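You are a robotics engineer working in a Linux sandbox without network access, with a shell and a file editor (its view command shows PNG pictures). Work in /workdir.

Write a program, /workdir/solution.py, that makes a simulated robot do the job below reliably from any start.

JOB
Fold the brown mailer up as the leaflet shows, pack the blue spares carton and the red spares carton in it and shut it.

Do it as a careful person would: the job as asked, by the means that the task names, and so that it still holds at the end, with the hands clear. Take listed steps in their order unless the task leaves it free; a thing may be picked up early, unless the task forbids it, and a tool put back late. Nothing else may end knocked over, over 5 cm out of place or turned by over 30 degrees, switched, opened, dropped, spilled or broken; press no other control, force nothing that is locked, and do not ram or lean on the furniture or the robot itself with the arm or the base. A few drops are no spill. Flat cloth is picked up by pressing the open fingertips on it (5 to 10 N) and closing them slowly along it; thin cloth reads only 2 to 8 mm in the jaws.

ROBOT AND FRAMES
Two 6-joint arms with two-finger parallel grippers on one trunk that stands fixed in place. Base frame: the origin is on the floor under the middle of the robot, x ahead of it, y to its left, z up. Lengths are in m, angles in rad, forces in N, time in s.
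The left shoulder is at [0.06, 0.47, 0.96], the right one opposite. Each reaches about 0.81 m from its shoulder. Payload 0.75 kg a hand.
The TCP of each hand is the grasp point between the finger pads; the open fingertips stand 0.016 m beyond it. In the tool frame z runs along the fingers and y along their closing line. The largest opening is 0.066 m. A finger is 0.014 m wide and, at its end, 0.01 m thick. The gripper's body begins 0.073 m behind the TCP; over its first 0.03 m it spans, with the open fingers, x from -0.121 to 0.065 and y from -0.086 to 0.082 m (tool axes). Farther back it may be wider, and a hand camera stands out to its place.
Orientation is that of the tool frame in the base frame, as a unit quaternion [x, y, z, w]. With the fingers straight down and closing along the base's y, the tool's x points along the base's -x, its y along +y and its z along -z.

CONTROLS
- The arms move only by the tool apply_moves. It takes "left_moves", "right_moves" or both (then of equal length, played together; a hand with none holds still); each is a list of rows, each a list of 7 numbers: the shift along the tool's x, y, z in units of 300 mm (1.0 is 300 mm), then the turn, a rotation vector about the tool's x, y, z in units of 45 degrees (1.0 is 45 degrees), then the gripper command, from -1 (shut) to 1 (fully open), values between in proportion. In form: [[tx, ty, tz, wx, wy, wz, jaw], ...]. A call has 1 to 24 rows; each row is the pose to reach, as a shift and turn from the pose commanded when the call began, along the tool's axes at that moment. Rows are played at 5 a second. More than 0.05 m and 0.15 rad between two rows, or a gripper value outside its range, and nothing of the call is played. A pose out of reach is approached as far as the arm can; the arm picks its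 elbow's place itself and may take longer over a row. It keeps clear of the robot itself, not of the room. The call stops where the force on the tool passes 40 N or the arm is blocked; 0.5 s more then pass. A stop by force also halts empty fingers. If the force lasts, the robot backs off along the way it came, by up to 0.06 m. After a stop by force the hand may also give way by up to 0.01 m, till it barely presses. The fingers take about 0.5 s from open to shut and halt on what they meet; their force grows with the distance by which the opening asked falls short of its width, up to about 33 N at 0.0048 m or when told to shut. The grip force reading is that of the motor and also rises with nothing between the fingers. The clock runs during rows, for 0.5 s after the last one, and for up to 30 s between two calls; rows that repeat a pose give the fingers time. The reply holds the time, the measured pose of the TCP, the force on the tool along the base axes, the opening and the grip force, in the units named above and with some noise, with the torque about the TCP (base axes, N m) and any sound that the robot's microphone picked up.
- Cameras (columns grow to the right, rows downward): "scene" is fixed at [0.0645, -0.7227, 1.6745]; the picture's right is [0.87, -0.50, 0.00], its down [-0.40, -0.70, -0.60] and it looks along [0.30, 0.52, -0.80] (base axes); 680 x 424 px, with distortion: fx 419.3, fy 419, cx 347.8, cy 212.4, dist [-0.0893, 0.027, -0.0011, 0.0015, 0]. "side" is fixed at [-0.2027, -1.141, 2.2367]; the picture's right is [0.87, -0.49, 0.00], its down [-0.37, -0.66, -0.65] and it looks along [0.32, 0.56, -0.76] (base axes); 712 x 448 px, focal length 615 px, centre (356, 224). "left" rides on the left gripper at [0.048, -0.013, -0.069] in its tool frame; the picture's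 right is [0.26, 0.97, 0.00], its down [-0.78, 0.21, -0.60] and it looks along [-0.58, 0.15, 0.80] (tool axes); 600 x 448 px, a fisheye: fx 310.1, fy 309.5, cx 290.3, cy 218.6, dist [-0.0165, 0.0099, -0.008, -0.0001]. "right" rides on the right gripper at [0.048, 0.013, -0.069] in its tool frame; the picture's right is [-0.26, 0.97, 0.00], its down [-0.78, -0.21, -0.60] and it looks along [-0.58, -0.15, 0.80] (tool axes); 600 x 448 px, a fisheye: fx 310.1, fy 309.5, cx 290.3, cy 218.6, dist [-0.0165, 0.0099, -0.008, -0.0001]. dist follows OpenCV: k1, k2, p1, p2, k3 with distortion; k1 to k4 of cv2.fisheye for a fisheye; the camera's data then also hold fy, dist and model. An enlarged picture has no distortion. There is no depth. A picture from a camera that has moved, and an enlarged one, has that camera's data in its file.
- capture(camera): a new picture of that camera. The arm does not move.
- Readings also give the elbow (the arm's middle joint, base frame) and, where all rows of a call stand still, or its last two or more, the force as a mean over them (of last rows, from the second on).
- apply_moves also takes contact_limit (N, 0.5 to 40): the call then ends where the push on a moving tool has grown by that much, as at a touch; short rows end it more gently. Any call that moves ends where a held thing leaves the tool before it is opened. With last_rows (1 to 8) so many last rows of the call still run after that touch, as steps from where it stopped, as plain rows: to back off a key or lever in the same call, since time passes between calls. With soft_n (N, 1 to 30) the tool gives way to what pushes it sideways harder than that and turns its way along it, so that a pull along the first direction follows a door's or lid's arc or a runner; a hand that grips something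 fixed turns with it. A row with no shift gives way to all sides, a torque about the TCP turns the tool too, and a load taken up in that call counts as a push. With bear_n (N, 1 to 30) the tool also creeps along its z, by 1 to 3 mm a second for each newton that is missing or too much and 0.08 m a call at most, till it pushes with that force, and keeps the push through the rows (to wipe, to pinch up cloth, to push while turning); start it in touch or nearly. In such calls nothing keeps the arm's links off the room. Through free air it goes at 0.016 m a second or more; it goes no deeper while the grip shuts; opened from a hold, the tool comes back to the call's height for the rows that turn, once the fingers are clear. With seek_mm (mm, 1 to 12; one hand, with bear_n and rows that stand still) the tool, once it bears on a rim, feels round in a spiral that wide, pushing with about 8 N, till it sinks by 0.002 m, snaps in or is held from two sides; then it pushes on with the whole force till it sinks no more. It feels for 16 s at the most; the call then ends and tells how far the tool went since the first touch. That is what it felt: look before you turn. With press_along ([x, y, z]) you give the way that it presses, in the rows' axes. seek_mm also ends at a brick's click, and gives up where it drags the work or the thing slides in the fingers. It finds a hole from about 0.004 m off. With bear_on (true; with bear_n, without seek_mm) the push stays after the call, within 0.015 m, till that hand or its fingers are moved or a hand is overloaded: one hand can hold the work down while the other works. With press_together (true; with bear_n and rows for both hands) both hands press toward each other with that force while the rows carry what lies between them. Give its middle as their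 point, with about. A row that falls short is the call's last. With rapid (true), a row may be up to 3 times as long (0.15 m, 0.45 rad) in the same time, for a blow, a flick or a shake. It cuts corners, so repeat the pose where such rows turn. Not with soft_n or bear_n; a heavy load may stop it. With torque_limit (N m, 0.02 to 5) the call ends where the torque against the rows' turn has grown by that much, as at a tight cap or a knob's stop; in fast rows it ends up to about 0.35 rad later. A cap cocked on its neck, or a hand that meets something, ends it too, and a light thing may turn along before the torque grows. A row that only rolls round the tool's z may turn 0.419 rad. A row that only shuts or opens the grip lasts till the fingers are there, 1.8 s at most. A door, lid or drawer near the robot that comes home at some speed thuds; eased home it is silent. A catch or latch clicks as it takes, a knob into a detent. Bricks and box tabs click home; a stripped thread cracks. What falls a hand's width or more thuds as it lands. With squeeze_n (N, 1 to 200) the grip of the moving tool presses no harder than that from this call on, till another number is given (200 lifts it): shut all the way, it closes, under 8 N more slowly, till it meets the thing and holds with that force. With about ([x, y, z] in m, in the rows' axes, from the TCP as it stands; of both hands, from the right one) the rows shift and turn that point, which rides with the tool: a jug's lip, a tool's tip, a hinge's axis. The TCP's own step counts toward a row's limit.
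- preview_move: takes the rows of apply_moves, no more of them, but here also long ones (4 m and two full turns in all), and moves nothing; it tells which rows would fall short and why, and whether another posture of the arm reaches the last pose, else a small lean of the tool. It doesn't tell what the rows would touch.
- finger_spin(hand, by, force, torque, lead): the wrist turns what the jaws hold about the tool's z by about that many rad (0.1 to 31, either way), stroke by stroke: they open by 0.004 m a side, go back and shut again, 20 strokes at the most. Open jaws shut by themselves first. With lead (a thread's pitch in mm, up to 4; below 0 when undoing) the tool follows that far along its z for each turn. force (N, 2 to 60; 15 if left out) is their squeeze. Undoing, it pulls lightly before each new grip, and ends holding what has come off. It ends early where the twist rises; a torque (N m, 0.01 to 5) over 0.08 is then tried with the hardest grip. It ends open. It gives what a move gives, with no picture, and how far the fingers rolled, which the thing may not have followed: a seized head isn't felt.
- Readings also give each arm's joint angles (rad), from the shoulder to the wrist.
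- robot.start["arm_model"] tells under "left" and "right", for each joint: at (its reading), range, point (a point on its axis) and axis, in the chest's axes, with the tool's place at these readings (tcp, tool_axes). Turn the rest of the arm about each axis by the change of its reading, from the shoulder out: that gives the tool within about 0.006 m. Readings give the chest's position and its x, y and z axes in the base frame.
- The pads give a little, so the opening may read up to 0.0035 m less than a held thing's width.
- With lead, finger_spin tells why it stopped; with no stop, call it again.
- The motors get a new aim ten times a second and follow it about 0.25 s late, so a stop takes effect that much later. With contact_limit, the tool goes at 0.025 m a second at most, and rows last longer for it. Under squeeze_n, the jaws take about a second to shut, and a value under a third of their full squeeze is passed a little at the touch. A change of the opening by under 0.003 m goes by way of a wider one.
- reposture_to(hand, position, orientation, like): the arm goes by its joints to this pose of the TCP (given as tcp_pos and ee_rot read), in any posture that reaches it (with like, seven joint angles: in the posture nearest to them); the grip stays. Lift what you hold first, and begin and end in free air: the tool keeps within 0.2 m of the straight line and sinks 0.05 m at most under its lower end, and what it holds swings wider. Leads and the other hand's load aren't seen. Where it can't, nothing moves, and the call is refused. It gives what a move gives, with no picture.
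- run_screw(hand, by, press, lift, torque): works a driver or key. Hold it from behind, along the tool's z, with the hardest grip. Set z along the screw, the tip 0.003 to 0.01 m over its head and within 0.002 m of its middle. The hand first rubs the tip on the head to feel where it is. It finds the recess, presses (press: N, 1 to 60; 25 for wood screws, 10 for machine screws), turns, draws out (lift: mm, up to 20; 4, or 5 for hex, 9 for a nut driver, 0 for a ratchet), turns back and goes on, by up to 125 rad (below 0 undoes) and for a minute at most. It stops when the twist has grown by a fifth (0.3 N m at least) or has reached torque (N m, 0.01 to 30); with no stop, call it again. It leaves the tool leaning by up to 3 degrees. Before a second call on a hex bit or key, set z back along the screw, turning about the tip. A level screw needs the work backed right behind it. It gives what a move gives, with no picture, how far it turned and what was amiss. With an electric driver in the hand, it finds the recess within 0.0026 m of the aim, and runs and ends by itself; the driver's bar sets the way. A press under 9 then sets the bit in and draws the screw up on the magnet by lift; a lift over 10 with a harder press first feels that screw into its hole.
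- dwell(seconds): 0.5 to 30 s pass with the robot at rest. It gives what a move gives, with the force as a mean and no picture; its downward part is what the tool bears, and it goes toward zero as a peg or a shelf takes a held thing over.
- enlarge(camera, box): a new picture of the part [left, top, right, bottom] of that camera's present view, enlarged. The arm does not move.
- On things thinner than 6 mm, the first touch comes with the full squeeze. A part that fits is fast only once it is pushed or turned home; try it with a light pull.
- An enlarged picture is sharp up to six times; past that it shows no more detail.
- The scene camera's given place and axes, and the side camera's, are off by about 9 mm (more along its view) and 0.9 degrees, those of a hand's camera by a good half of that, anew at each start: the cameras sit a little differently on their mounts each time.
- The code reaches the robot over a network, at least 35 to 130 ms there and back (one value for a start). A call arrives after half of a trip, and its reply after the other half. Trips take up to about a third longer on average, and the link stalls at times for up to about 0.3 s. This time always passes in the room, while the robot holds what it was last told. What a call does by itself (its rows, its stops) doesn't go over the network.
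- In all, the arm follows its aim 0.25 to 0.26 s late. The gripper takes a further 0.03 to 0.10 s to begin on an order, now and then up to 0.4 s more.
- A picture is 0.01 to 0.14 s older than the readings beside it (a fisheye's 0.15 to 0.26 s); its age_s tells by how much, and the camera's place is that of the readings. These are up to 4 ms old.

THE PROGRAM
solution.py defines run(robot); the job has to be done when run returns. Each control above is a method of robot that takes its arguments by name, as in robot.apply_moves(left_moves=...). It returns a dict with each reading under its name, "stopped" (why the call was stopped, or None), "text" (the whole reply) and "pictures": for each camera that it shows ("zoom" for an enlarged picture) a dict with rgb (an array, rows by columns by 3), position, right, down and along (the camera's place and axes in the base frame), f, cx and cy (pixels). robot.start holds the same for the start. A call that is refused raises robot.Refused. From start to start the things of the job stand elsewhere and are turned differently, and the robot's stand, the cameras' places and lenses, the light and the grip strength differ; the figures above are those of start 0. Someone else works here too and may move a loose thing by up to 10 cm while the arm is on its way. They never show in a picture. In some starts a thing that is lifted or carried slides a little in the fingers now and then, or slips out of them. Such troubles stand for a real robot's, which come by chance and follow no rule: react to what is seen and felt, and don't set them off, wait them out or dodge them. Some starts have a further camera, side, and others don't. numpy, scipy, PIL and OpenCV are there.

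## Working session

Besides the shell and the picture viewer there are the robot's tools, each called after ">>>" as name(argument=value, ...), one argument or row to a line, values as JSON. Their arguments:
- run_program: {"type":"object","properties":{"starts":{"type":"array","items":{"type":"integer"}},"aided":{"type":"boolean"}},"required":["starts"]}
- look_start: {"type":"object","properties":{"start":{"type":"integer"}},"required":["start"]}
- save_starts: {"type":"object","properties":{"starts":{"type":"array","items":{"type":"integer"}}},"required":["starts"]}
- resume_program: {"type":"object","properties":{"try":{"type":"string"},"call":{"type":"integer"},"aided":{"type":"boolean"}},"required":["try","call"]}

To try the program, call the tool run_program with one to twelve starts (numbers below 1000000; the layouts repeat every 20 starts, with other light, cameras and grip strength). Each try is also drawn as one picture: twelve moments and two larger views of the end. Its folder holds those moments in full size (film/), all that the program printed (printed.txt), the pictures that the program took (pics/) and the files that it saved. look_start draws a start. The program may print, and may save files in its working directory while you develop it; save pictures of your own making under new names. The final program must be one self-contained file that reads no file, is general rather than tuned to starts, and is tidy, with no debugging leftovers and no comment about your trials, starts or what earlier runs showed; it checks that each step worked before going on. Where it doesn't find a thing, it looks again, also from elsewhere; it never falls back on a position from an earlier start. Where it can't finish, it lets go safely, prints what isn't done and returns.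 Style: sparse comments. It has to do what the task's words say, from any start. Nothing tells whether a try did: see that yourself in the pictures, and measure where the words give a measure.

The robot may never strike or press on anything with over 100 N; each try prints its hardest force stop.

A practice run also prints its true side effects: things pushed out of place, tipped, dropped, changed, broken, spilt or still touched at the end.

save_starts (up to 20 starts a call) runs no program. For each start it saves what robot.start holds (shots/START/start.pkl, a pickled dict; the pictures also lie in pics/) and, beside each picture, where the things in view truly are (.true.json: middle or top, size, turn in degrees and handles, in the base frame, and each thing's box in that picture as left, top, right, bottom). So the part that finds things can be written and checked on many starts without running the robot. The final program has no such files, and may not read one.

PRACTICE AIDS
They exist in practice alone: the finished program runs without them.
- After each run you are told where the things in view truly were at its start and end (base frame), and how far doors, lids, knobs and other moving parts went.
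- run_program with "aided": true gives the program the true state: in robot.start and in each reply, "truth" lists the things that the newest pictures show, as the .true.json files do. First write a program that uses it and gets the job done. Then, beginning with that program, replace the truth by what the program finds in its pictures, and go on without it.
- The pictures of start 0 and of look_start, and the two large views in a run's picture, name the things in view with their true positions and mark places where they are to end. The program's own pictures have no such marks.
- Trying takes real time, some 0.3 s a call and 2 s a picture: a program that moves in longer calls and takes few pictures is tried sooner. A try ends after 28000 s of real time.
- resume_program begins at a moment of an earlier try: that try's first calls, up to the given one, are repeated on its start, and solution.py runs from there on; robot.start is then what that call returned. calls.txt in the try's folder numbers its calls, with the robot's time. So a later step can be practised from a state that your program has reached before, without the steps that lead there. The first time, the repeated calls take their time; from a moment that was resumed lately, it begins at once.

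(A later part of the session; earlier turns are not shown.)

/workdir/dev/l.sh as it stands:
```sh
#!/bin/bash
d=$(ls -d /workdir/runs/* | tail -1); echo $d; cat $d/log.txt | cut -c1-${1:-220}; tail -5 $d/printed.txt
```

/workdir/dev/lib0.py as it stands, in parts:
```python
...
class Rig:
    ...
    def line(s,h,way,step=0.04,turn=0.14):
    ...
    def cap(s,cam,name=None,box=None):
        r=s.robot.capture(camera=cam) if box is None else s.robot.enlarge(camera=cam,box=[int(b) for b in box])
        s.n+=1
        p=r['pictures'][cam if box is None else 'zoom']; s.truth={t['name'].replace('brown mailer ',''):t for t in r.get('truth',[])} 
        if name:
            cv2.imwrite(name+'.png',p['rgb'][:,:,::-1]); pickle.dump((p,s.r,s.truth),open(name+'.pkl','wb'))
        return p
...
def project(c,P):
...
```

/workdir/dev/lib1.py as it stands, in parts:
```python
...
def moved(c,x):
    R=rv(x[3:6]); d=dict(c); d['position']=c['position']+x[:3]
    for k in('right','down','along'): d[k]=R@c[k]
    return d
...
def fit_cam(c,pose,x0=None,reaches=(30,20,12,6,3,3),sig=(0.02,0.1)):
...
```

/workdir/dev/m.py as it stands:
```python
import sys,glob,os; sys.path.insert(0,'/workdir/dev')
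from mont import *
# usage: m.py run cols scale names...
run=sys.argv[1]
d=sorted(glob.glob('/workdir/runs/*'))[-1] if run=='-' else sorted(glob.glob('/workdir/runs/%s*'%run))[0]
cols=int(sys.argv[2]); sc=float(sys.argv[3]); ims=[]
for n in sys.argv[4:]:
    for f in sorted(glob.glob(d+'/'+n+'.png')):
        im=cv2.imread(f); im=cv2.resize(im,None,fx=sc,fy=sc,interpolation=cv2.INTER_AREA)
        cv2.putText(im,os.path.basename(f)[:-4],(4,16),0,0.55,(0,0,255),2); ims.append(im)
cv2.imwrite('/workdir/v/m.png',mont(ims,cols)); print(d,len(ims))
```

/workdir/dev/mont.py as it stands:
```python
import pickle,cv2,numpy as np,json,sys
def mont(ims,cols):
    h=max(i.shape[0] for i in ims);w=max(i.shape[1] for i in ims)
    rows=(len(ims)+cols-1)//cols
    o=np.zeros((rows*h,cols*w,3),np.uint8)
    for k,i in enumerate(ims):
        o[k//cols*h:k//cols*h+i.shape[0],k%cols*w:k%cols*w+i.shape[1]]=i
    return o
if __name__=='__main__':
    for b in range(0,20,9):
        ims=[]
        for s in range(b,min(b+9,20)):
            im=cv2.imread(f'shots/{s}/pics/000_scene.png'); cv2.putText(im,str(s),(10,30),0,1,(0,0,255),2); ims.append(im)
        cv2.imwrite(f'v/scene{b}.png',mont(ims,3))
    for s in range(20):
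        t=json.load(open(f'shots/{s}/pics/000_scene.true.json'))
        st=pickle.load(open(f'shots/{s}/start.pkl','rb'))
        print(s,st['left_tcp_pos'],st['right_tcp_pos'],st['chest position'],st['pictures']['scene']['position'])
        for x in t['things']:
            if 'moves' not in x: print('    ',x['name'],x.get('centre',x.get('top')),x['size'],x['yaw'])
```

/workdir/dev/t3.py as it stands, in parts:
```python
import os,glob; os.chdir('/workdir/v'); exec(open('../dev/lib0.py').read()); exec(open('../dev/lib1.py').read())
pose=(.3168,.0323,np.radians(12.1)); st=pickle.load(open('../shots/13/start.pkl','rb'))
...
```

>>> run_program(
  starts=[13],
  aided=true,
)

```text
start 13: the program ran to its end; ended at 86 s after 25 calls; force stops 0; side effects: mailer is still touched; picture: runs/011_start13/film.png
truly, at the start (base frame, m): brown mailer middle [0.317, 0.032, 0.741], turned -78.0 degrees; blue spares carton middle [0.61, -0.041, 0.748], turned 20.0 degrees; brown mailer inside top [0.32, 0.033, 0.743], turned -78.0 degrees; red spares carton middle [0.58, -0.141, 0.748], turned -134.0 degrees; brown mailer back wall middle [0.395, 0.049, 0.741], turned to -0.0 degrees (shut 90.0, open 0.0); brown mailer left back ear middle [0.37, 0.158, 0.741], turned to 0.0 degrees (shut 90.0, open 0.0); brown mailer left outer wall middle [0.291, 0.152, 0.741], turned to -0.0 degrees (shut 90.0, open 0.0); brown mailer left wall top middle [0.284, 0.183, 0.741], turned to -0.0 degrees (shut 90.0, open 0.0); brown mailer front wall middle [0.238, 0.015, 0.741], turned to 0.0 degrees (shut 90.0, open 0.0); brown mailer left front ear middle [0.216, 0.125, 0.741], turned to -0.0 degrees (shut 90.0, open 0.0); brown mailer left lid wing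 middle [0.451, 0.166, 0.741], turned to 0.0 degrees (shut 90.0, open 0.0); brown mailer lid middle [0.472, 0.065, 0.741], turned to -0.0 degrees (shut 90.0, open 0.0); brown mailer left inner wall middle [0.278, 0.214, 0.741], turned to -0.0 degrees (shut 90.0, open 0.0); brown mailer right back ear middle [0.417, -0.062, 0.741], turned to 0.0 degrees (shut 90.0, open 0.0); brown mailer right outer wall middle [0.342, -0.088, 0.741], turned to -0.0 degrees (shut 90.0, open 0.0); brown mailer right lid wing middle [0.494, -0.036, 0.741], turned to 0.0 degrees (shut 90.0, open 0.0)
truly, at the end (base frame, m): brown mailer middle [0.326, 0.025, 0.741], turned -75.0 degrees; blue spares carton middle [0.61, -0.041, 0.748], turned 20.0 degrees; brown mailer inside top [0.33, 0.026, 0.743], turned -75.0 degrees; red spares carton middle [0.58, -0.141, 0.748], turned -134.0 degrees; brown mailer right wall top middle [0.366, -0.124, 0.742], turned to -0.0 degrees (shut 90.0, open 0.0); brown mailer right inner wall middle [0.374, -0.155, 0.742], turned to -0.0 degrees (shut 90.0, open 0.0); brown mailer left outer wall middle [0.295, 0.144, 0.742], turned to 0.0 degrees (shut 90.0, open 0.0); brown mailer right outer wall middle [0.358, -0.093, 0.742], turned to 0.0 degrees (shut 90.0, open 0.0); brown mailer right back ear middle [0.425, -0.039, 0.764], turned to 95.7 degrees (shut 90.0, open 0.0); brown mailer left back ear middle [0.374, 0.154, 0.742], turned to 0.0 degrees (shut 90.0, open 0.0); brown mailer back wall middle [0.404, 0.046, 0.741], turned to 0.0 degrees (shut 90.0, open 0.0); brown mailer left wall top middle [0.287, 0.175, 0.742], turned to -0.0 degrees (shut 90.0, open 0.0); brown mailer left front ear middle [0.221, 0.114, 0.742], turned to 0.0 degrees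 (shut 90.0, open 0.0); brown mailer front wall middle [0.249, 0.005, 0.742], turned to 0.0 degrees (shut 90.0, open 0.0); brown mailer right lid wing middle [0.507, -0.033, 0.742], turned to 0.0 degrees (shut 90.0, open 0.0); brown mailer left inner wall middle [0.279, 0.206, 0.742], turned to -0.0 degrees (shut 90.0, open 0.0)
truly, parts that move: brown mailer back wall turns from 90 (shut) to 0 (open) degrees: -0 at the start, -0 to 0.1 on the way, 0 at the end; brown mailer left back ear turns from 90 (shut) to 0 (open) degrees: 0 at the start, 0 to 0 on the way, 0 at the end; brown mailer left outer wall turns from 90 (shut) to 0 (open) degrees: -0 at the start, -0 to -0 on the way, 0 at the end; brown mailer left wall top turns from 90 (shut) to 0 (open) degrees: -0 at the start, -0 to -0 on the way, -0 at the end; brown mailer front wall turns from 90 (shut) to 0 (open) degrees: 0 at the start, 0 to 0 on the way, 0 at the end; brown mailer left front ear turns from 90 (shut) to 0 (open) degrees: -0 at the start, -0 to -0 on the way, 0 at the end; brown mailer left lid wing turns from 90 (shut) to 0 (open) degrees: 0 at the start, 0 to 0 on the way, 0 at the end; brown mailer lid turns from 90 (shut) to 0 (open) degrees: -0 at the start, -0 to -0 on the way, 0 at the end
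```

```bash
cd /workdir; dev/l.sh;  python3 dev/m.py - 5 0.5 'a??'
```

```text
/workdir/runs/011_start13
IK! left 0.0 [55.0, 26.0, 118.0, 1.0, 7.0, -4.0]
IK! left 0.0 [55.0, 30.0, 118.0, 1.0, 3.0, -4.0]
IK! left 0.0 [55.0, 30.0, 118.0, 1.0, 3.0, -4.0]
IK! left 0.0 [55.0, 31.0, 118.0, 1.0, 2.0, -4.0]
IK! left 0.0 [55.0, 31.0, 118.0, 1.0, 2.0, -4.0]
 l t 4.8 tip [20.4, 49.1, 8.2] err [0.4, -0.9, 4.2] F [-4.2, 10.0, 12.3] w 0.2
 r t 9.2 tip [78.3, -148.5, 3.5] err [3.3, -8.5, -4.5] F [4.1, -2.0, -6.3] w 0.0
 r t 13.1 tip [82.2, -101.9, 47.6] err [7.2, -2.9, 6.6] F [-8.5, -9.4, 8.3] w 0.0
  ## a00 {'right back ear': 88} ([0.324, 0.027, 0.741], -76.0, 0)
  ## a01 {'right back ear': 44} ([0.324, 0.027, 0.741], -76.0, 0)
 r t 20.1 tip [73.4, -81.8, 30.8] err [-1.6, -3.3, -4.7] F [-13.0, -12.3, 2.4] w 0.0
  ## a10 {'right back ear': 125} ([0.325, 0.026, 0.741], -76.0, 0)
  ## a11 {'right back ear': 64} ([0.325, 0.026, 0.741], -76.0, 0)
 r t 29.6 tip [74.6, -65.9, 15.7] err [-0.4, -2.4, -4.8] F [-14.6, -12.6, 3.4] w 0.0
  ## a20 {'right back ear': 160} ([0.325, 0.026, 0.741], -76.0, 0)
  ## a21 {'right back ear': 85} ([0.325, 0.026, 0.741], -76.0, 0)
 r t 40.6 tip [76.5, -58.9, 7.4] err [1.5, -0.8, 3.8] F [-14.1, -15.6, 11.5] w 0.0
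  ## a30 {'right back ear': 172} ([0.326, 0.026, 0.741], -75.0, 0)
  ## a31 {'right back ear': 96} ([0.326, 0.026, 0.741], -75.0, 0)
  ## a32 {'right back ear': 96} ([0.326, 0.026, 0.741], -75.0, 0)
  ## a33 {'right back ear': 96} ([0.326, 0.025, 0.741], -75.0, 0)
/workdir/runs/011_start13 10
```

```bash
cd /workdir
cat > dev/t4.py <<'E'
import os,sys; os.chdir('/workdir/v'); exec(open('../dev/lib0.py').read()); exec(open('../dev/lib1.py').read())
sys.path.insert(0,'../dev'); from mont import mont
ims=[]
for s,cam in((8,'scene'),(12,'scene'),(13,'scene'),(6,'scene'),(17,'scene'),(19,'scene')):
    st=pickle.load(open(f'../shots/{s}/start.pkl','rb')); c=st['pictures'][cam]
    m=json.load(open(f'../shots/{s}/pics/000_{cam}.true.json'))['things'][0]
    x,res,ok,sc,I=fit_cam(c,(*m['centre'][:2],np.radians(m['yaw']+90)),reaches=(12,8,6,3,3),sig=(0.005,0.01))
    c=moved(c,x); S=600
    X,Y=np.meshgrid(np.arange(0.05,1.05,1/S),np.arange(0.7,-0.45,-1/S))
    uv=project(c,np.column_stack([X.ravel(),Y.ravel(),np.full(X.size,.74)])).astype(np.float32)
    r=cv2.remap(c['rgb'][:,:,::-1],uv[:,0].reshape(X.shape),uv[:,1].reshape(X.shape),cv2.INTER_LINEAR)
    for v in np.arange(.1,1.05,.1): cv2.line(r,(int((v-.05)*S),0),(int((v-.05)*S),999),(255,0,0),1); cv2.putText(r,'%.1f'%v,(int((v-.05)*S),12),0,.45,(0,0,255),1)
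    for v in np.arange(-.4,.7,.1): cv2.line(r,(0,int((.7-v)*S)),(999,int((.7-v)*S)),(255,0,0),1); cv2.putText(r,'%.1f'%v,(0,int((.7-v)*S)),0,.45,(0,0,255),1)
    cv2.putText(r,str(s),(40,50),0,1,(0,255,255),2); ims.append(r)
cv2.imwrite('m.png',mont(ims,3))
E
python3 dev/t4.py
```

```text
(no output)
```

View /workdir/v/m.png

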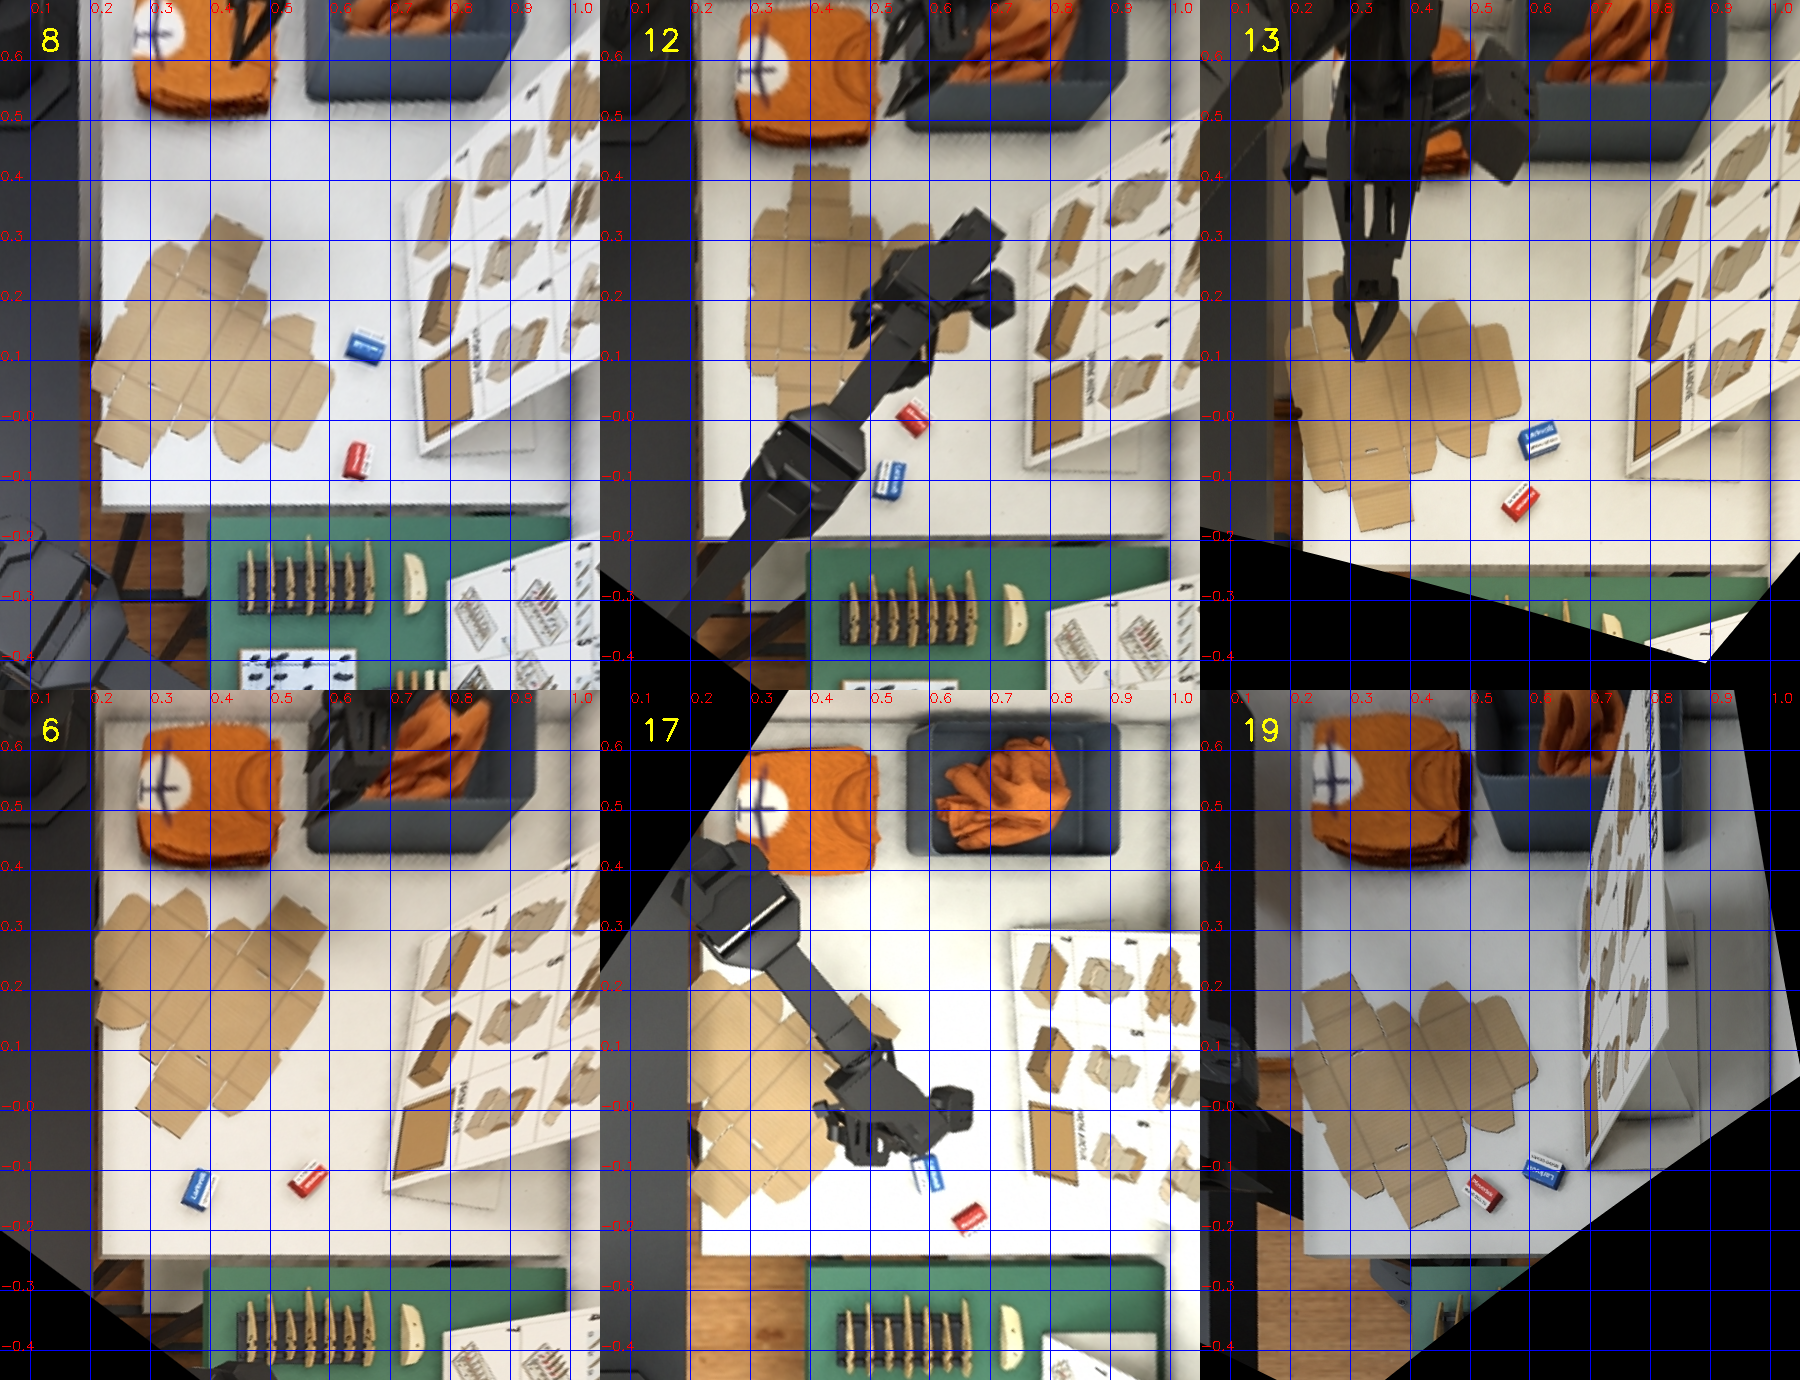

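```bash
cd /workdir; ls dev runs; cat dev/lib0.py
```

```text
dev:
e1.py
e2.py
e3.py
geom.py
l.sh
lib0.py
lib1.py
lib2.py
m.py
mont.py
rect.py
t1.py
t2.py
t3.py
t4.py

runs:
002_start5
003_start5
004_start5
005_start13
006_start13
007_start13
008_start13
009_start13
010_start13
011_start13
import numpy as np, cv2, json, pickle
from scipy.spatial.transform import Rotation as Rot, Slerp
H=('left','right')
LOG=open('log.txt','a')
def log(*a):
    print(*[np.round(x,4).tolist() if isinstance(x,np.ndarray) else (round(x,4) if isinstance(x,float) else x) for x in a],file=LOG,flush=True)
def unit(v):
    v=np.asarray(v,float); return v/np.linalg.norm(v)
def frame(z,y):
    z=unit(z); y=np.asarray(y,float); y=unit(y-z*(y@z)); return np.column_stack([np.cross(y,z),y,z])
def rv(v): return Rot.from_rotvec(v).as_matrix()
def lg(R): return Rot.from_matrix(R).as_rotvec()
class Rig:
    def __init__(s,robot):
        s.robot=robot; s.r=robot.start; s.cmd={}; s.jaw={}; s.n=0
        for h in H:
            s.cmd[h]=s.pose(h); s.jaw[h]=float(np.clip(s.r[h+'_width']/0.033-1,-1,1))
    def pose(s,h): return np.array(s.r[h+'_tcp_pos']),Rot.from_quat(s.r[h+'_ee_rot']).as_matrix()
    def play(s,paths,**kw):
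        n=max(len(p) for p in paths.values())
        for a in range(0,n,24):
            rows={};last={}
            for h,path in paths.items():
                p0,R0=s.cmd[h]; rr=[]
                for k in range(a,min(n,a+24)):
                    p,R,j=path[min(k,len(path)-1)]
                    rr.append([*(R0.T@(p-p0)/0.3),*(lg(R0.T@R)/(np.pi/4)),float(j)])
                rows[h+'_moves']=np.array(rr).tolist(); last[h]=(p,R,j)
            s.r=s.robot.apply_moves(**rows,**kw); s.n+=1
            for h in paths:
                s.cmd[h]=last[h][:2]; s.jaw[h]=last[h][2]
            if s.r['stopped']:
                log('STOP',s.r['stopped'])
                for h in paths: s.cmd[h]=s.pose(h)
                return False
        return True
    def line(s,h,way,step=0.04,turn=0.14):
        p0,R0=s.cmd[h]; j0=s.jaw[h]; out=[]
        for w in way:
            p,R,j=(list(w)+[None,None])[:3]
            p=p0 if p is None else np.asarray(p,float); R=R0 if R is None else R; j=j0 if j is None else j
            d=lg(R0.T@R); n=int(max(1,np.ceil(np.linalg.norm(p-p0)/step),np.ceil(np.linalg.norm(d)/turn)))
            out+=[(p0+(p-p0)*k/n,R0@rv(d*k/n),j) for k in range(1,n+1)]
            p0,R0,j0=p,R,j
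        return out
    def go(s,h,p=None,R=None,j=None,step=0.04,**kw):
        return s.play({h:s.line(h,[(p,R,j)],step)},**kw)
    def settle(s,h,p,R=None,n=2,tol=0.0007):
        for k in range(n):
            pm,Rm=s.pose(h); pc,Rc=s.cmd[h]
            if np.linalg.norm(p-pm)<tol: break
            s.go(h,pc+(p-pm),None if R is None else R@Rm.T@Rc)
    def show(s,h,tag=''):
        p,R=s.pose(h); pc,Rc=s.cmd[h]
        log(tag,h,'t',s.r['time'],'p',p,'p-cmd',np.round((p-pc)*1000,1),'dR',np.round(np.degrees(lg(R@Rc.T)),1),'F',s.r[h+'_ft_force'],'w',s.r[h+'_width'])
    def cap(s,cam,name=None,box=None):
        r=s.robot.capture(camera=cam) if box is None else s.robot.enlarge(camera=cam,box=[int(b) for b in box])
        s.n+=1
        p=r['pictures'][cam if box is None else 'zoom']; s.truth={t['name'].replace('brown mailer ',''):t for t in r.get('truth',[])} 
        if name:
            cv2.imwrite(name+'.png',p['rgb'][:,:,::-1]); pickle.dump((p,s.r,s.truth),open(name+'.pkl','wb'))
        return p
    def zoom(s,cam,P,size,name):
        c=s.robot.start['pictures'][cam] if cam in s.robot.start.get('pictures',{}) else s.cams[cam]
        uv=project(c,np.array([P]))[0]; d=np.linalg.norm(P-c['position']); w=size*c['f']/d/2
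        Hh,W=c['rgb'].shape[:2]
        return s.cap(cam,name,[max(0,uv[0]-w),max(0,uv[1]-w*.62),min(W,uv[0]+w),min(Hh,uv[1]+w*.62)])
    def angles(s):
        return {k:round(t['now']) for k,t in s.truth.items() if 'now' in t and abs(t['now'])>0.5}
def project(c,P):
    A=np.array([c['right'],c['down'],c['along']]); q=(np.asarray(P)-c['position'])@A.T
    x,y=q[:,0]/q[:,2],q[:,1]/q[:,2]; m=c.get('model')
    if m=='fisheye':
        r=np.hypot(q[:,0],q[:,1])+1e-12; t=np.arctan2(r,q[:,2]); k=c['dist']
        td=t*(1+k[0]*t**2+k[1]*t**4+k[2]*t**6+k[3]*t**8); x,y=q[:,0]*td/r,q[:,1]*td/r
    elif m=='radial':
        k1,k2,p1,p2,k3=c['dist']; r2=x*x+y*y; g=1+k1*r2+k2*r2**2+k3*r2**3
        x,y=x*g+2*p1*x*y+p2*(r2+2*x*x),y*g+p1*(r2+2*y*y)+2*p2*x*y
    return np.column_stack([c['f']*x+c['cx'],c.get('fy',c['f'])*y+c['cy']])
class Kin:
    def __init__(s,start,h):
        m=start['arm_model'][h]; i=[0,1,3,4,5,6]; s.i=i
        s.at=np.array(m['at'])[i]; s.rng=np.array(m['range'])[i]; s.pt=np.array(m['point'])[i]+[0,0,0.96]; s.ax=np.array([unit(m['axis'][k]) for k in i])
        s.tcp=np.array(m['tcp'])+[0,0,0.96]; s.R=Rot.from_matrix(np.array(m['tool_axes']).T).as_matrix()
    def fk(s,q,full=False):
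        R=np.eye(3); t=np.zeros(3); pts=[];axs=[]
        for k in range(6):
            pts.append(R@s.pt[k]+t); axs.append(R@s.ax[k])
            Q=cv2.Rodrigues(s.ax[k]*(q[k]-s.at[k]))[0]; t=t+R@(s.pt[k]-Q@s.pt[k]); R=R@Q
        p=R@s.tcp+t
        if full:
            J=np.array([np.r_[np.cross(a,p-o),a] for a,o in zip(axs,pts)]).T
            return p,R@s.R,J,np.array(pts)
        return p,R@s.R
    def ik(s,p,R,q):
        q=np.array(q,float)
        for it in range(60):
            pp,RR,J,_=s.fk(q,True); e=np.r_[p-pp,0.3*lg(R@RR.T)]; J[3:]*=0.3
            if np.linalg.norm(e)<1e-5: break
            d=J.T@np.linalg.solve(J@J.T+1e-5*np.eye(6),e); d*=min(1,0.3/np.abs(d).max()); q=np.clip(q+d,s.rng[:,0],s.rng[:,1])
        return q,np.linalg.norm(e)
SH={'left':np.array([.06,.47,.96]),'right':np.array([.06,-.47,.96])}
def tilted(h,p,tilt,roll=0,az=None):
    d=np.array(p)-SH[h]; az=np.arctan2(d[1],d[0]) if az is None else np.radians(az); t=np.radians(tilt)
    z=np.array([np.cos(az)*np.sin(t),np.sin(az)*np.sin(t),-np.cos(t)]); y=np.array([-np.sin(az),np.cos(az),0])
    return frame(z,y)@rv([0,0,np.radians(roll)])
def joints(r,h): return np.array(r[h+'_joint angles'])[[0,1,3,4,5,6]]
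```

```bash
cd /workdir; cat dev/lib1.py dev/lib2.py dev/e3.py dev/t3.py dev/m.py dev/l.sh
```

```text
from scipy.optimize import least_squares
from scipy.ndimage import map_coordinates
HALF=[(-98.5,0),(-99.9,5.2),(-103.7,9.1),(-109,10.5),(-109,91.3),(-106.5,91.3),(-106,112),(-91,138),(-59.5,138),(-55,133.5),(-53,133.5),(-53,152),(-48.5,152),(-45.5,215),(-9.5,215),(-7.5,218.5),(7.5,218.5),(9.5,215),(45.5,215),(48.5,152),(53,152),(53,133.5),(55,133.5),(59.5,138),(91,138),(106,112),(106.5,91.3),(109.6,91.3),(109.6,83.5),(113,83.5),(116,97),(123.5,108.5),(137,121),(155,132),(186,132),(202.5,83.5),(209.4,83.5),(209.4,78.5),(240,78.5),(248,77),(255,72.5),(259.5,66),(261,58),(261,0)]
def outline():
    h=np.array(HALF,float)*[1,0.996]; return np.vstack([h,h[-2:0:-1]*[1,-1]])/1000
def samples(poly,step=0.004,margin=0.0015):
    P=[];N=[];I=[]
    for i,(a,b) in enumerate(zip(poly,np.roll(poly,-1,0))):
        L=np.linalg.norm(b-a)
        if L<0.005: continue
        t=(b-a)/L
        for s in np.linspace(margin,L-margin,max(1,int(L/step))+1):
            P.append(a+t*s);N.append([-t[1],t[0]]);I.append(i)
    return np.array(P),np.array(N),np.array(I)
def brownness(rgb):
    f=rgb.astype(np.float32); return f[...,0]-f[...,2]
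def moved(c,x):
    R=rv(x[3:6]); d=dict(c); d['position']=c['position']+x[:3]
    for k in('right','down','along'): d[k]=R@c[k]
    return d
def find_edges(img,c,P,N,reach):
    a=project(c,P); n=project(c,P+N*0.0005)-a; t=project(c,P+np.cross(N,[0,0,1])*0.0005)-a
    t/=np.linalg.norm(t,axis=1,keepdims=True); m=np.column_stack([-t[:,1],t[:,0]]); m*=np.sign((m*n).sum(1))[:,None]
    s=np.arange(-reach-2,reach+2.01,0.5)
    prof=0
    for o in(-1,0,1):
        q=a[:,None]+m[:,None]*s[None,:,None]+t[:,None]*o
        prof=prof+map_coordinates(img,[q[...,1],q[...,0]],order=1,cval=np.nan)/3
    gr=prof[:,:-4]-prof[:,4:]; ok=np.isfinite(gr).all(1); gr=np.nan_to_num(gr)
    k=np.clip(gr.argmax(1),1,gr.shape[1]-2); i=np.arange(len(k)); l,mm,r=gr[i,k-1],gr[i,k],gr[i,k+1]
    off=s[k+2]+0.5*np.clip(0.5*(l-r)/np.minimum(l-2*mm+r,-1e-6),-1,1)
    return a+m*off[:,None],m,mm*ok
def blank3(pose,P,N,z=0.743):
    x,y,a=pose; R=np.array([[np.cos(a),-np.sin(a)],[np.sin(a),np.cos(a)]])
    return np.column_stack([P@R.T+[x,y],np.full(len(P),z)]),np.column_stack([N@R.T,np.zeros(len(P))])
def fit_cam(c,pose,x0=None,reaches=(30,20,12,6,3,3),sig=(0.02,0.1)):
    P,N,I=samples(outline()); P,N=blank3(pose,P,N); img=cv2.GaussianBlur(brownness(c['rgb']),(0,0),0.7)
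    x=np.zeros(6) if x0 is None else x0
    for reach in reaches:
        q,m,w=find_edges(img,moved(c,x),P,N,reach); ok=w>0.4*np.percentile(w,85)
        f=lambda x:np.r_[((project(moved(c,x),P[ok])-q[ok])*m[ok]).sum(1),x[:3]/sig[0],x[3:]/sig[1]]
        x=least_squares(f,x,loss='cauchy',f_scale=max(0.5,reach/6),x_scale=[.01]*3+[.03]*3).x
    res=((project(moved(c,x),P)-q)*m).sum(1)
    scale=((project(moved(c,x),P+N*0.001)-project(moved(c,x),P))*m).sum(1)
    return x,res,ok,scale,I
TIP=0.016
FRIC=np.radians([0.3,0.85,0.7,0.6,0.4,0.5])
class Bot(Rig):
    def __init__(s,robot,dq):
        Rig.__init__(s,robot); s.K={h:Kin(robot.start,h) for h in H}; s.dq=dq
        s.q={h:joints(s.r,h) for h in H}; s.c={h:np.zeros(6) for h in H}; s.aim={h:s.tip(h) for h in H}
    def tip(s,h):
        q=joints(s.r,h); p0,R0=s.K[h].fk(q); p1,R1=s.K[h].fk(q+s.dq[h]); p,R=s.pose(h)
        R=R1@R0.T@R; return p+p1-p0+R[:,2]*TIP,R
    def seg(s,h,way,step=0.04,turn=0.12):
        p0,R0=s.aim[h]; j0=s.jaw[h]; out=[]
        for w in way:
            p,R,j,st=(list(w)+[None]*3)[:4]
            p=p0 if p is None else np.asarray(p,float); R=R0 if R is None else R; j=j0 if j is None else j; st=st or step
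            d=lg(R0.T@R); n=int(max(1,np.ceil(np.linalg.norm(p-p0)/st-1e-6),np.ceil(np.linalg.norm(d)/turn)))
            out+=[(p0+(p-p0)*k/n,R0@rv(d*k/n),j) for k in range(1,n+1)]
            p0,R0,j0=p,R,j
        return out
    def mv(s,step=0.03,comp=1.0,opts={},**ways):
        paths={}
        for h,way in ways.items():
            K=s.K[h]; rows=[]
            for p,R,j in s.seg(h,way,step):
                q,e=K.ik(p-R[:,2]*TIP,R,s.q[h]+s.dq[h]); q=q-s.dq[h]
                if e>1e-3 or abs(q[4])<0.15: log('IK!',h,e,np.degrees(q).round(0))
                s.c[h]=np.clip(s.c[h]+(q-s.q[h])*3,-FRIC,FRIC); s.q[h]=q
                rows.append((*K.fk(q+s.c[h]*comp),j)); s.aim[h]=(p,R)
            paths[h]=rows
        ok=s.play(paths,**opts)
        extra=[l for l in s.r['text'].split('\n') if not l.startswith(('stops so far','stopped in','time','left_','right_','chest','left joints','right joints'))]
        if extra: log('TEXT',extra)
        if not ok:
            for h in ways: s.q[h]=joints(s.r,h); s.aim[h]=s.tip(h); s.c[h]*=0
        return ok
    def st(s,h,tag=''):
        p,R=s.tip(h); a,Ra=s.aim[h]
        log(tag,h[0],'t',s.r['time'],'tip',(s.loc(p)).round(1),'err',(s.B[1].T@(p-a)*1000).round(1),'F',(s.B[1].T@s.r[h+'_ft_force']).round(1),'w',round(s.r[h+'_width']*1000,1))
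    def setB(s,x,y,a): s.B=(np.array([x,y,0.74]),rv([0,0,a]))
    def W(s,u,v,z): return s.B[0]+s.B[1]@np.array([u,v,z])/1000
    def loc(s,p): return s.B[1].T@(p-s.B[0])*1000
    def D(s,u,v,z): return s.B[1]@np.array([u,v,z],float)
    def look(s,name,at=(40,0,30),size=0.5,cam='scene'):
        s.zoom(cam,s.W(*at),size,name); m=s.truth.get('brown mailer')
        log('  ##',name,s.angles(),(m['centre'],m['yaw'],m['tilt']) if m else None)
DQ13={'left':np.radians([0.66,-0.22,0.29,-1.35,-0.64,3.81]),'right':np.radians([0.02,0.48,-0.55,-0.99,0.73,-0.66])}
def hl(g,h,name):
    g.cap(h,name); m=g.truth.get('brown mailer')
    log('  ##',name,g.angles(),(m['centre'],m['yaw'],m['tilt']) if m else None)
def run(robot):
    g=Bot(robot,DQ13); g.setB(.3168,.0323,np.radians(12.1)); W=g.W
    pl=W(20,50,60)
    g.mv(left=[(pl,tilted('left',pl,30),-1)],right=[(W(75,-160,80),)])
    g.mv(left=[(W(20,50,12),),(W(20,50,4),None,None,.003)]); g.st('left')
    g.setB(.318,.029,np.radians(12.1))
    Rr=frame(g.D(0,0,-1),g.D(0,1,0))
    F=lambda v,z:W(75,v-9,z)
    g.mv(right=[(F(-146,40),Rr,-1),(F(-146,12),),(F(-146,0),None,None,.003),(F(-131,0),None,None,.002),(F(-131,8),None,None,.002)]); g.st('right')
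    A=lambda r,a:F(-90-r*np.cos(np.radians(a)),r*np.sin(np.radians(a)))
    for k,top in enumerate((90,120,150,175)):
        g.mv(right=[(A(41,a),) for a in range(15 if k==0 else 30,top+1,5)]); g.st('right'); hl(g,'right','a%d0'%k)
        g.mv(right=[(A(41,a),) for a in range(top,59,-10)]+[(F(-150,35),),(F(-150,15),)]); hl(g,'right','a%d1'%k)
        if k==3:
            robot.dwell(seconds=10); hl(g,'right','a%d2'%k);robot.dwell(seconds=30); hl(g,'right','a%d3'%k)
import os,glob; os.chdir('/workdir/v'); exec(open('../dev/lib0.py').read()); exec(open('../dev/lib1.py').read())
pose=(.3168,.0323,np.radians(12.1)); st=pickle.load(open('../shots/13/start.pkl','rb'))
D={'left':[],'right':[]}
for f in sorted(glob.glob('../runs/005*/c??.pkl')):
    c,r,tr=pickle.load(open(f,'rb')); n=int(f[-6:-4]); h='right' if n<10 else 'left'
    x,res,ok,sc,I=fit_cam(c,pose,reaches=(40,30,30,20,20,12,6,3,3))
    p=np.array(r[h+'_tcp_pos']); R=Rot.from_quat(r[h+'_ee_rot']).as_matrix()
    A=np.array([c['right'],c['down'],c['along']]).T
    print(n,(R.T@(c['position']-p)*1000).round(1),np.degrees(lg(R.T@A)).round(2))
    D[h].append((joints(r,h),p,R,c['position'],x))
for h in H:
    K=Kin(st,h)
    def f(z,sag):
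        out=[]
        for q,p,R,cp,x in D[h]:
            _,_,J,pts=K.fk(q,True)
            dq=z[:6].copy()
            if sag:
                # gravity torque of point masses
                com=[(2,(pts[1]+pts[2])/2,.8),(3,(pts[2]+pts[4])/2,.7),(5,pts[5],.7)]
                tau=np.array([sum(m*9.8*-np.cross(J[3:,k],c-pts[k])[2] for n,c,m in com if k<n) for k in range(6)])
                dq+=tau*z[12:18]*0.01
            e=J@dq; dp=e[:3]+np.cross(e[3:],cp-p)+R@z[6:9]; dr=e[3:]+R@z[9:12]
            out+=[(dp-x[:3])*1000,np.degrees(dr-x[3:])*3]
        return np.r_[np.concatenate(out),z[:6]/.05,z[6:9]/.005,z[9:12]/.01,z[12:]/2]
    for sag in(0,1):
        z=least_squares(f,np.zeros(18),args=(sag,)).x
        print(h,sag,'dq',np.degrees(z[:6]).round(2),'cam',(z[6:9]*1000).round(1),np.degrees(z[9:12]).round(2),z[12:].round(2))
        r=f(z,sag)[:60].reshape(10,6); print(r.std(0).round(2))
    print(r.round(1))
import sys,glob,os; sys.path.insert(0,'/workdir/dev')
from mont import *
# usage: m.py run cols scale names...
run=sys.argv[1]
d=sorted(glob.glob('/workdir/runs/*'))[-1] if run=='-' else sorted(glob.glob('/workdir/runs/%s*'%run))[0]
cols=int(sys.argv[2]); sc=float(sys.argv[3]); ims=[]
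for n in sys.argv[4:]:
    for f in sorted(glob.glob(d+'/'+n+'.png')):
        im=cv2.imread(f); im=cv2.resize(im,None,fx=sc,fy=sc,interpolation=cv2.INTER_AREA)
        cv2.putText(im,os.path.basename(f)[:-4],(4,16),0,0.55,(0,0,255),2); ims.append(im)
cv2.imwrite('/workdir/v/m.png',mont(ims,cols)); print(d,len(ims))
#!/bin/bash
d=$(ls -d /workdir/runs/* | tail -1); echo $d; cat $d/log.txt | cut -c1-${1:-220}; tail -5 $d/printed.txt
```

```bash
cd /workdir; ls start0 start0/pics shots/0 shots/0/pics v; python3 -c "
import json
for t in json.load(open('shots/0/pics/000_scene.true.json')) if True else []:
    print(t)
" | cut -c1-400; cat runs/011_start13/calls.txt | head -30 | cut -c1-200
```

```text
shots/0:
pics
start.pkl

shots/0/pics:
000_left.json
000_left.png
000_left.true.json
000_right.json
000_right.png
000_right.true.json
000_scene.json
000_scene.png
000_scene.true.json
000_side.json
000_side.png
000_side.true.json

start0:
pics

start0/pics:
000_left.json
000_left.png
000_right.json
000_right.png
000_scene.json
000_scene.png
000_side.json
000_side.png

v:
blank.png
leaf.png
log.txt
m.png
rect.png
rect0.png
scene0.png
scene18.png
scene9.png
time_s
things
1 3.1 s apply_moves
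2 4.8 s apply_moves
3 9.2 s apply_moves
4 13.1 s apply_moves
5 13.2 s capture
6 15.4 s apply_moves
7 15.5 s capture
8 20.1 s apply_moves
9 20.2 s capture
10 22.9 s apply_moves
11 23.0 s capture
12 28.8 s apply_moves
13 29.6 s apply_moves
14 29.7 s capture
15 33.0 s apply_moves
16 33.2 s capture
17 38.8 s apply_moves
18 40.6 s apply_moves
19 40.8 s capture
20 44.5 s apply_moves
21 44.6 s capture
22 55.3 s dwell
23 55.4 s capture
24 86.0 s dwell
25 86.1 s capture
```

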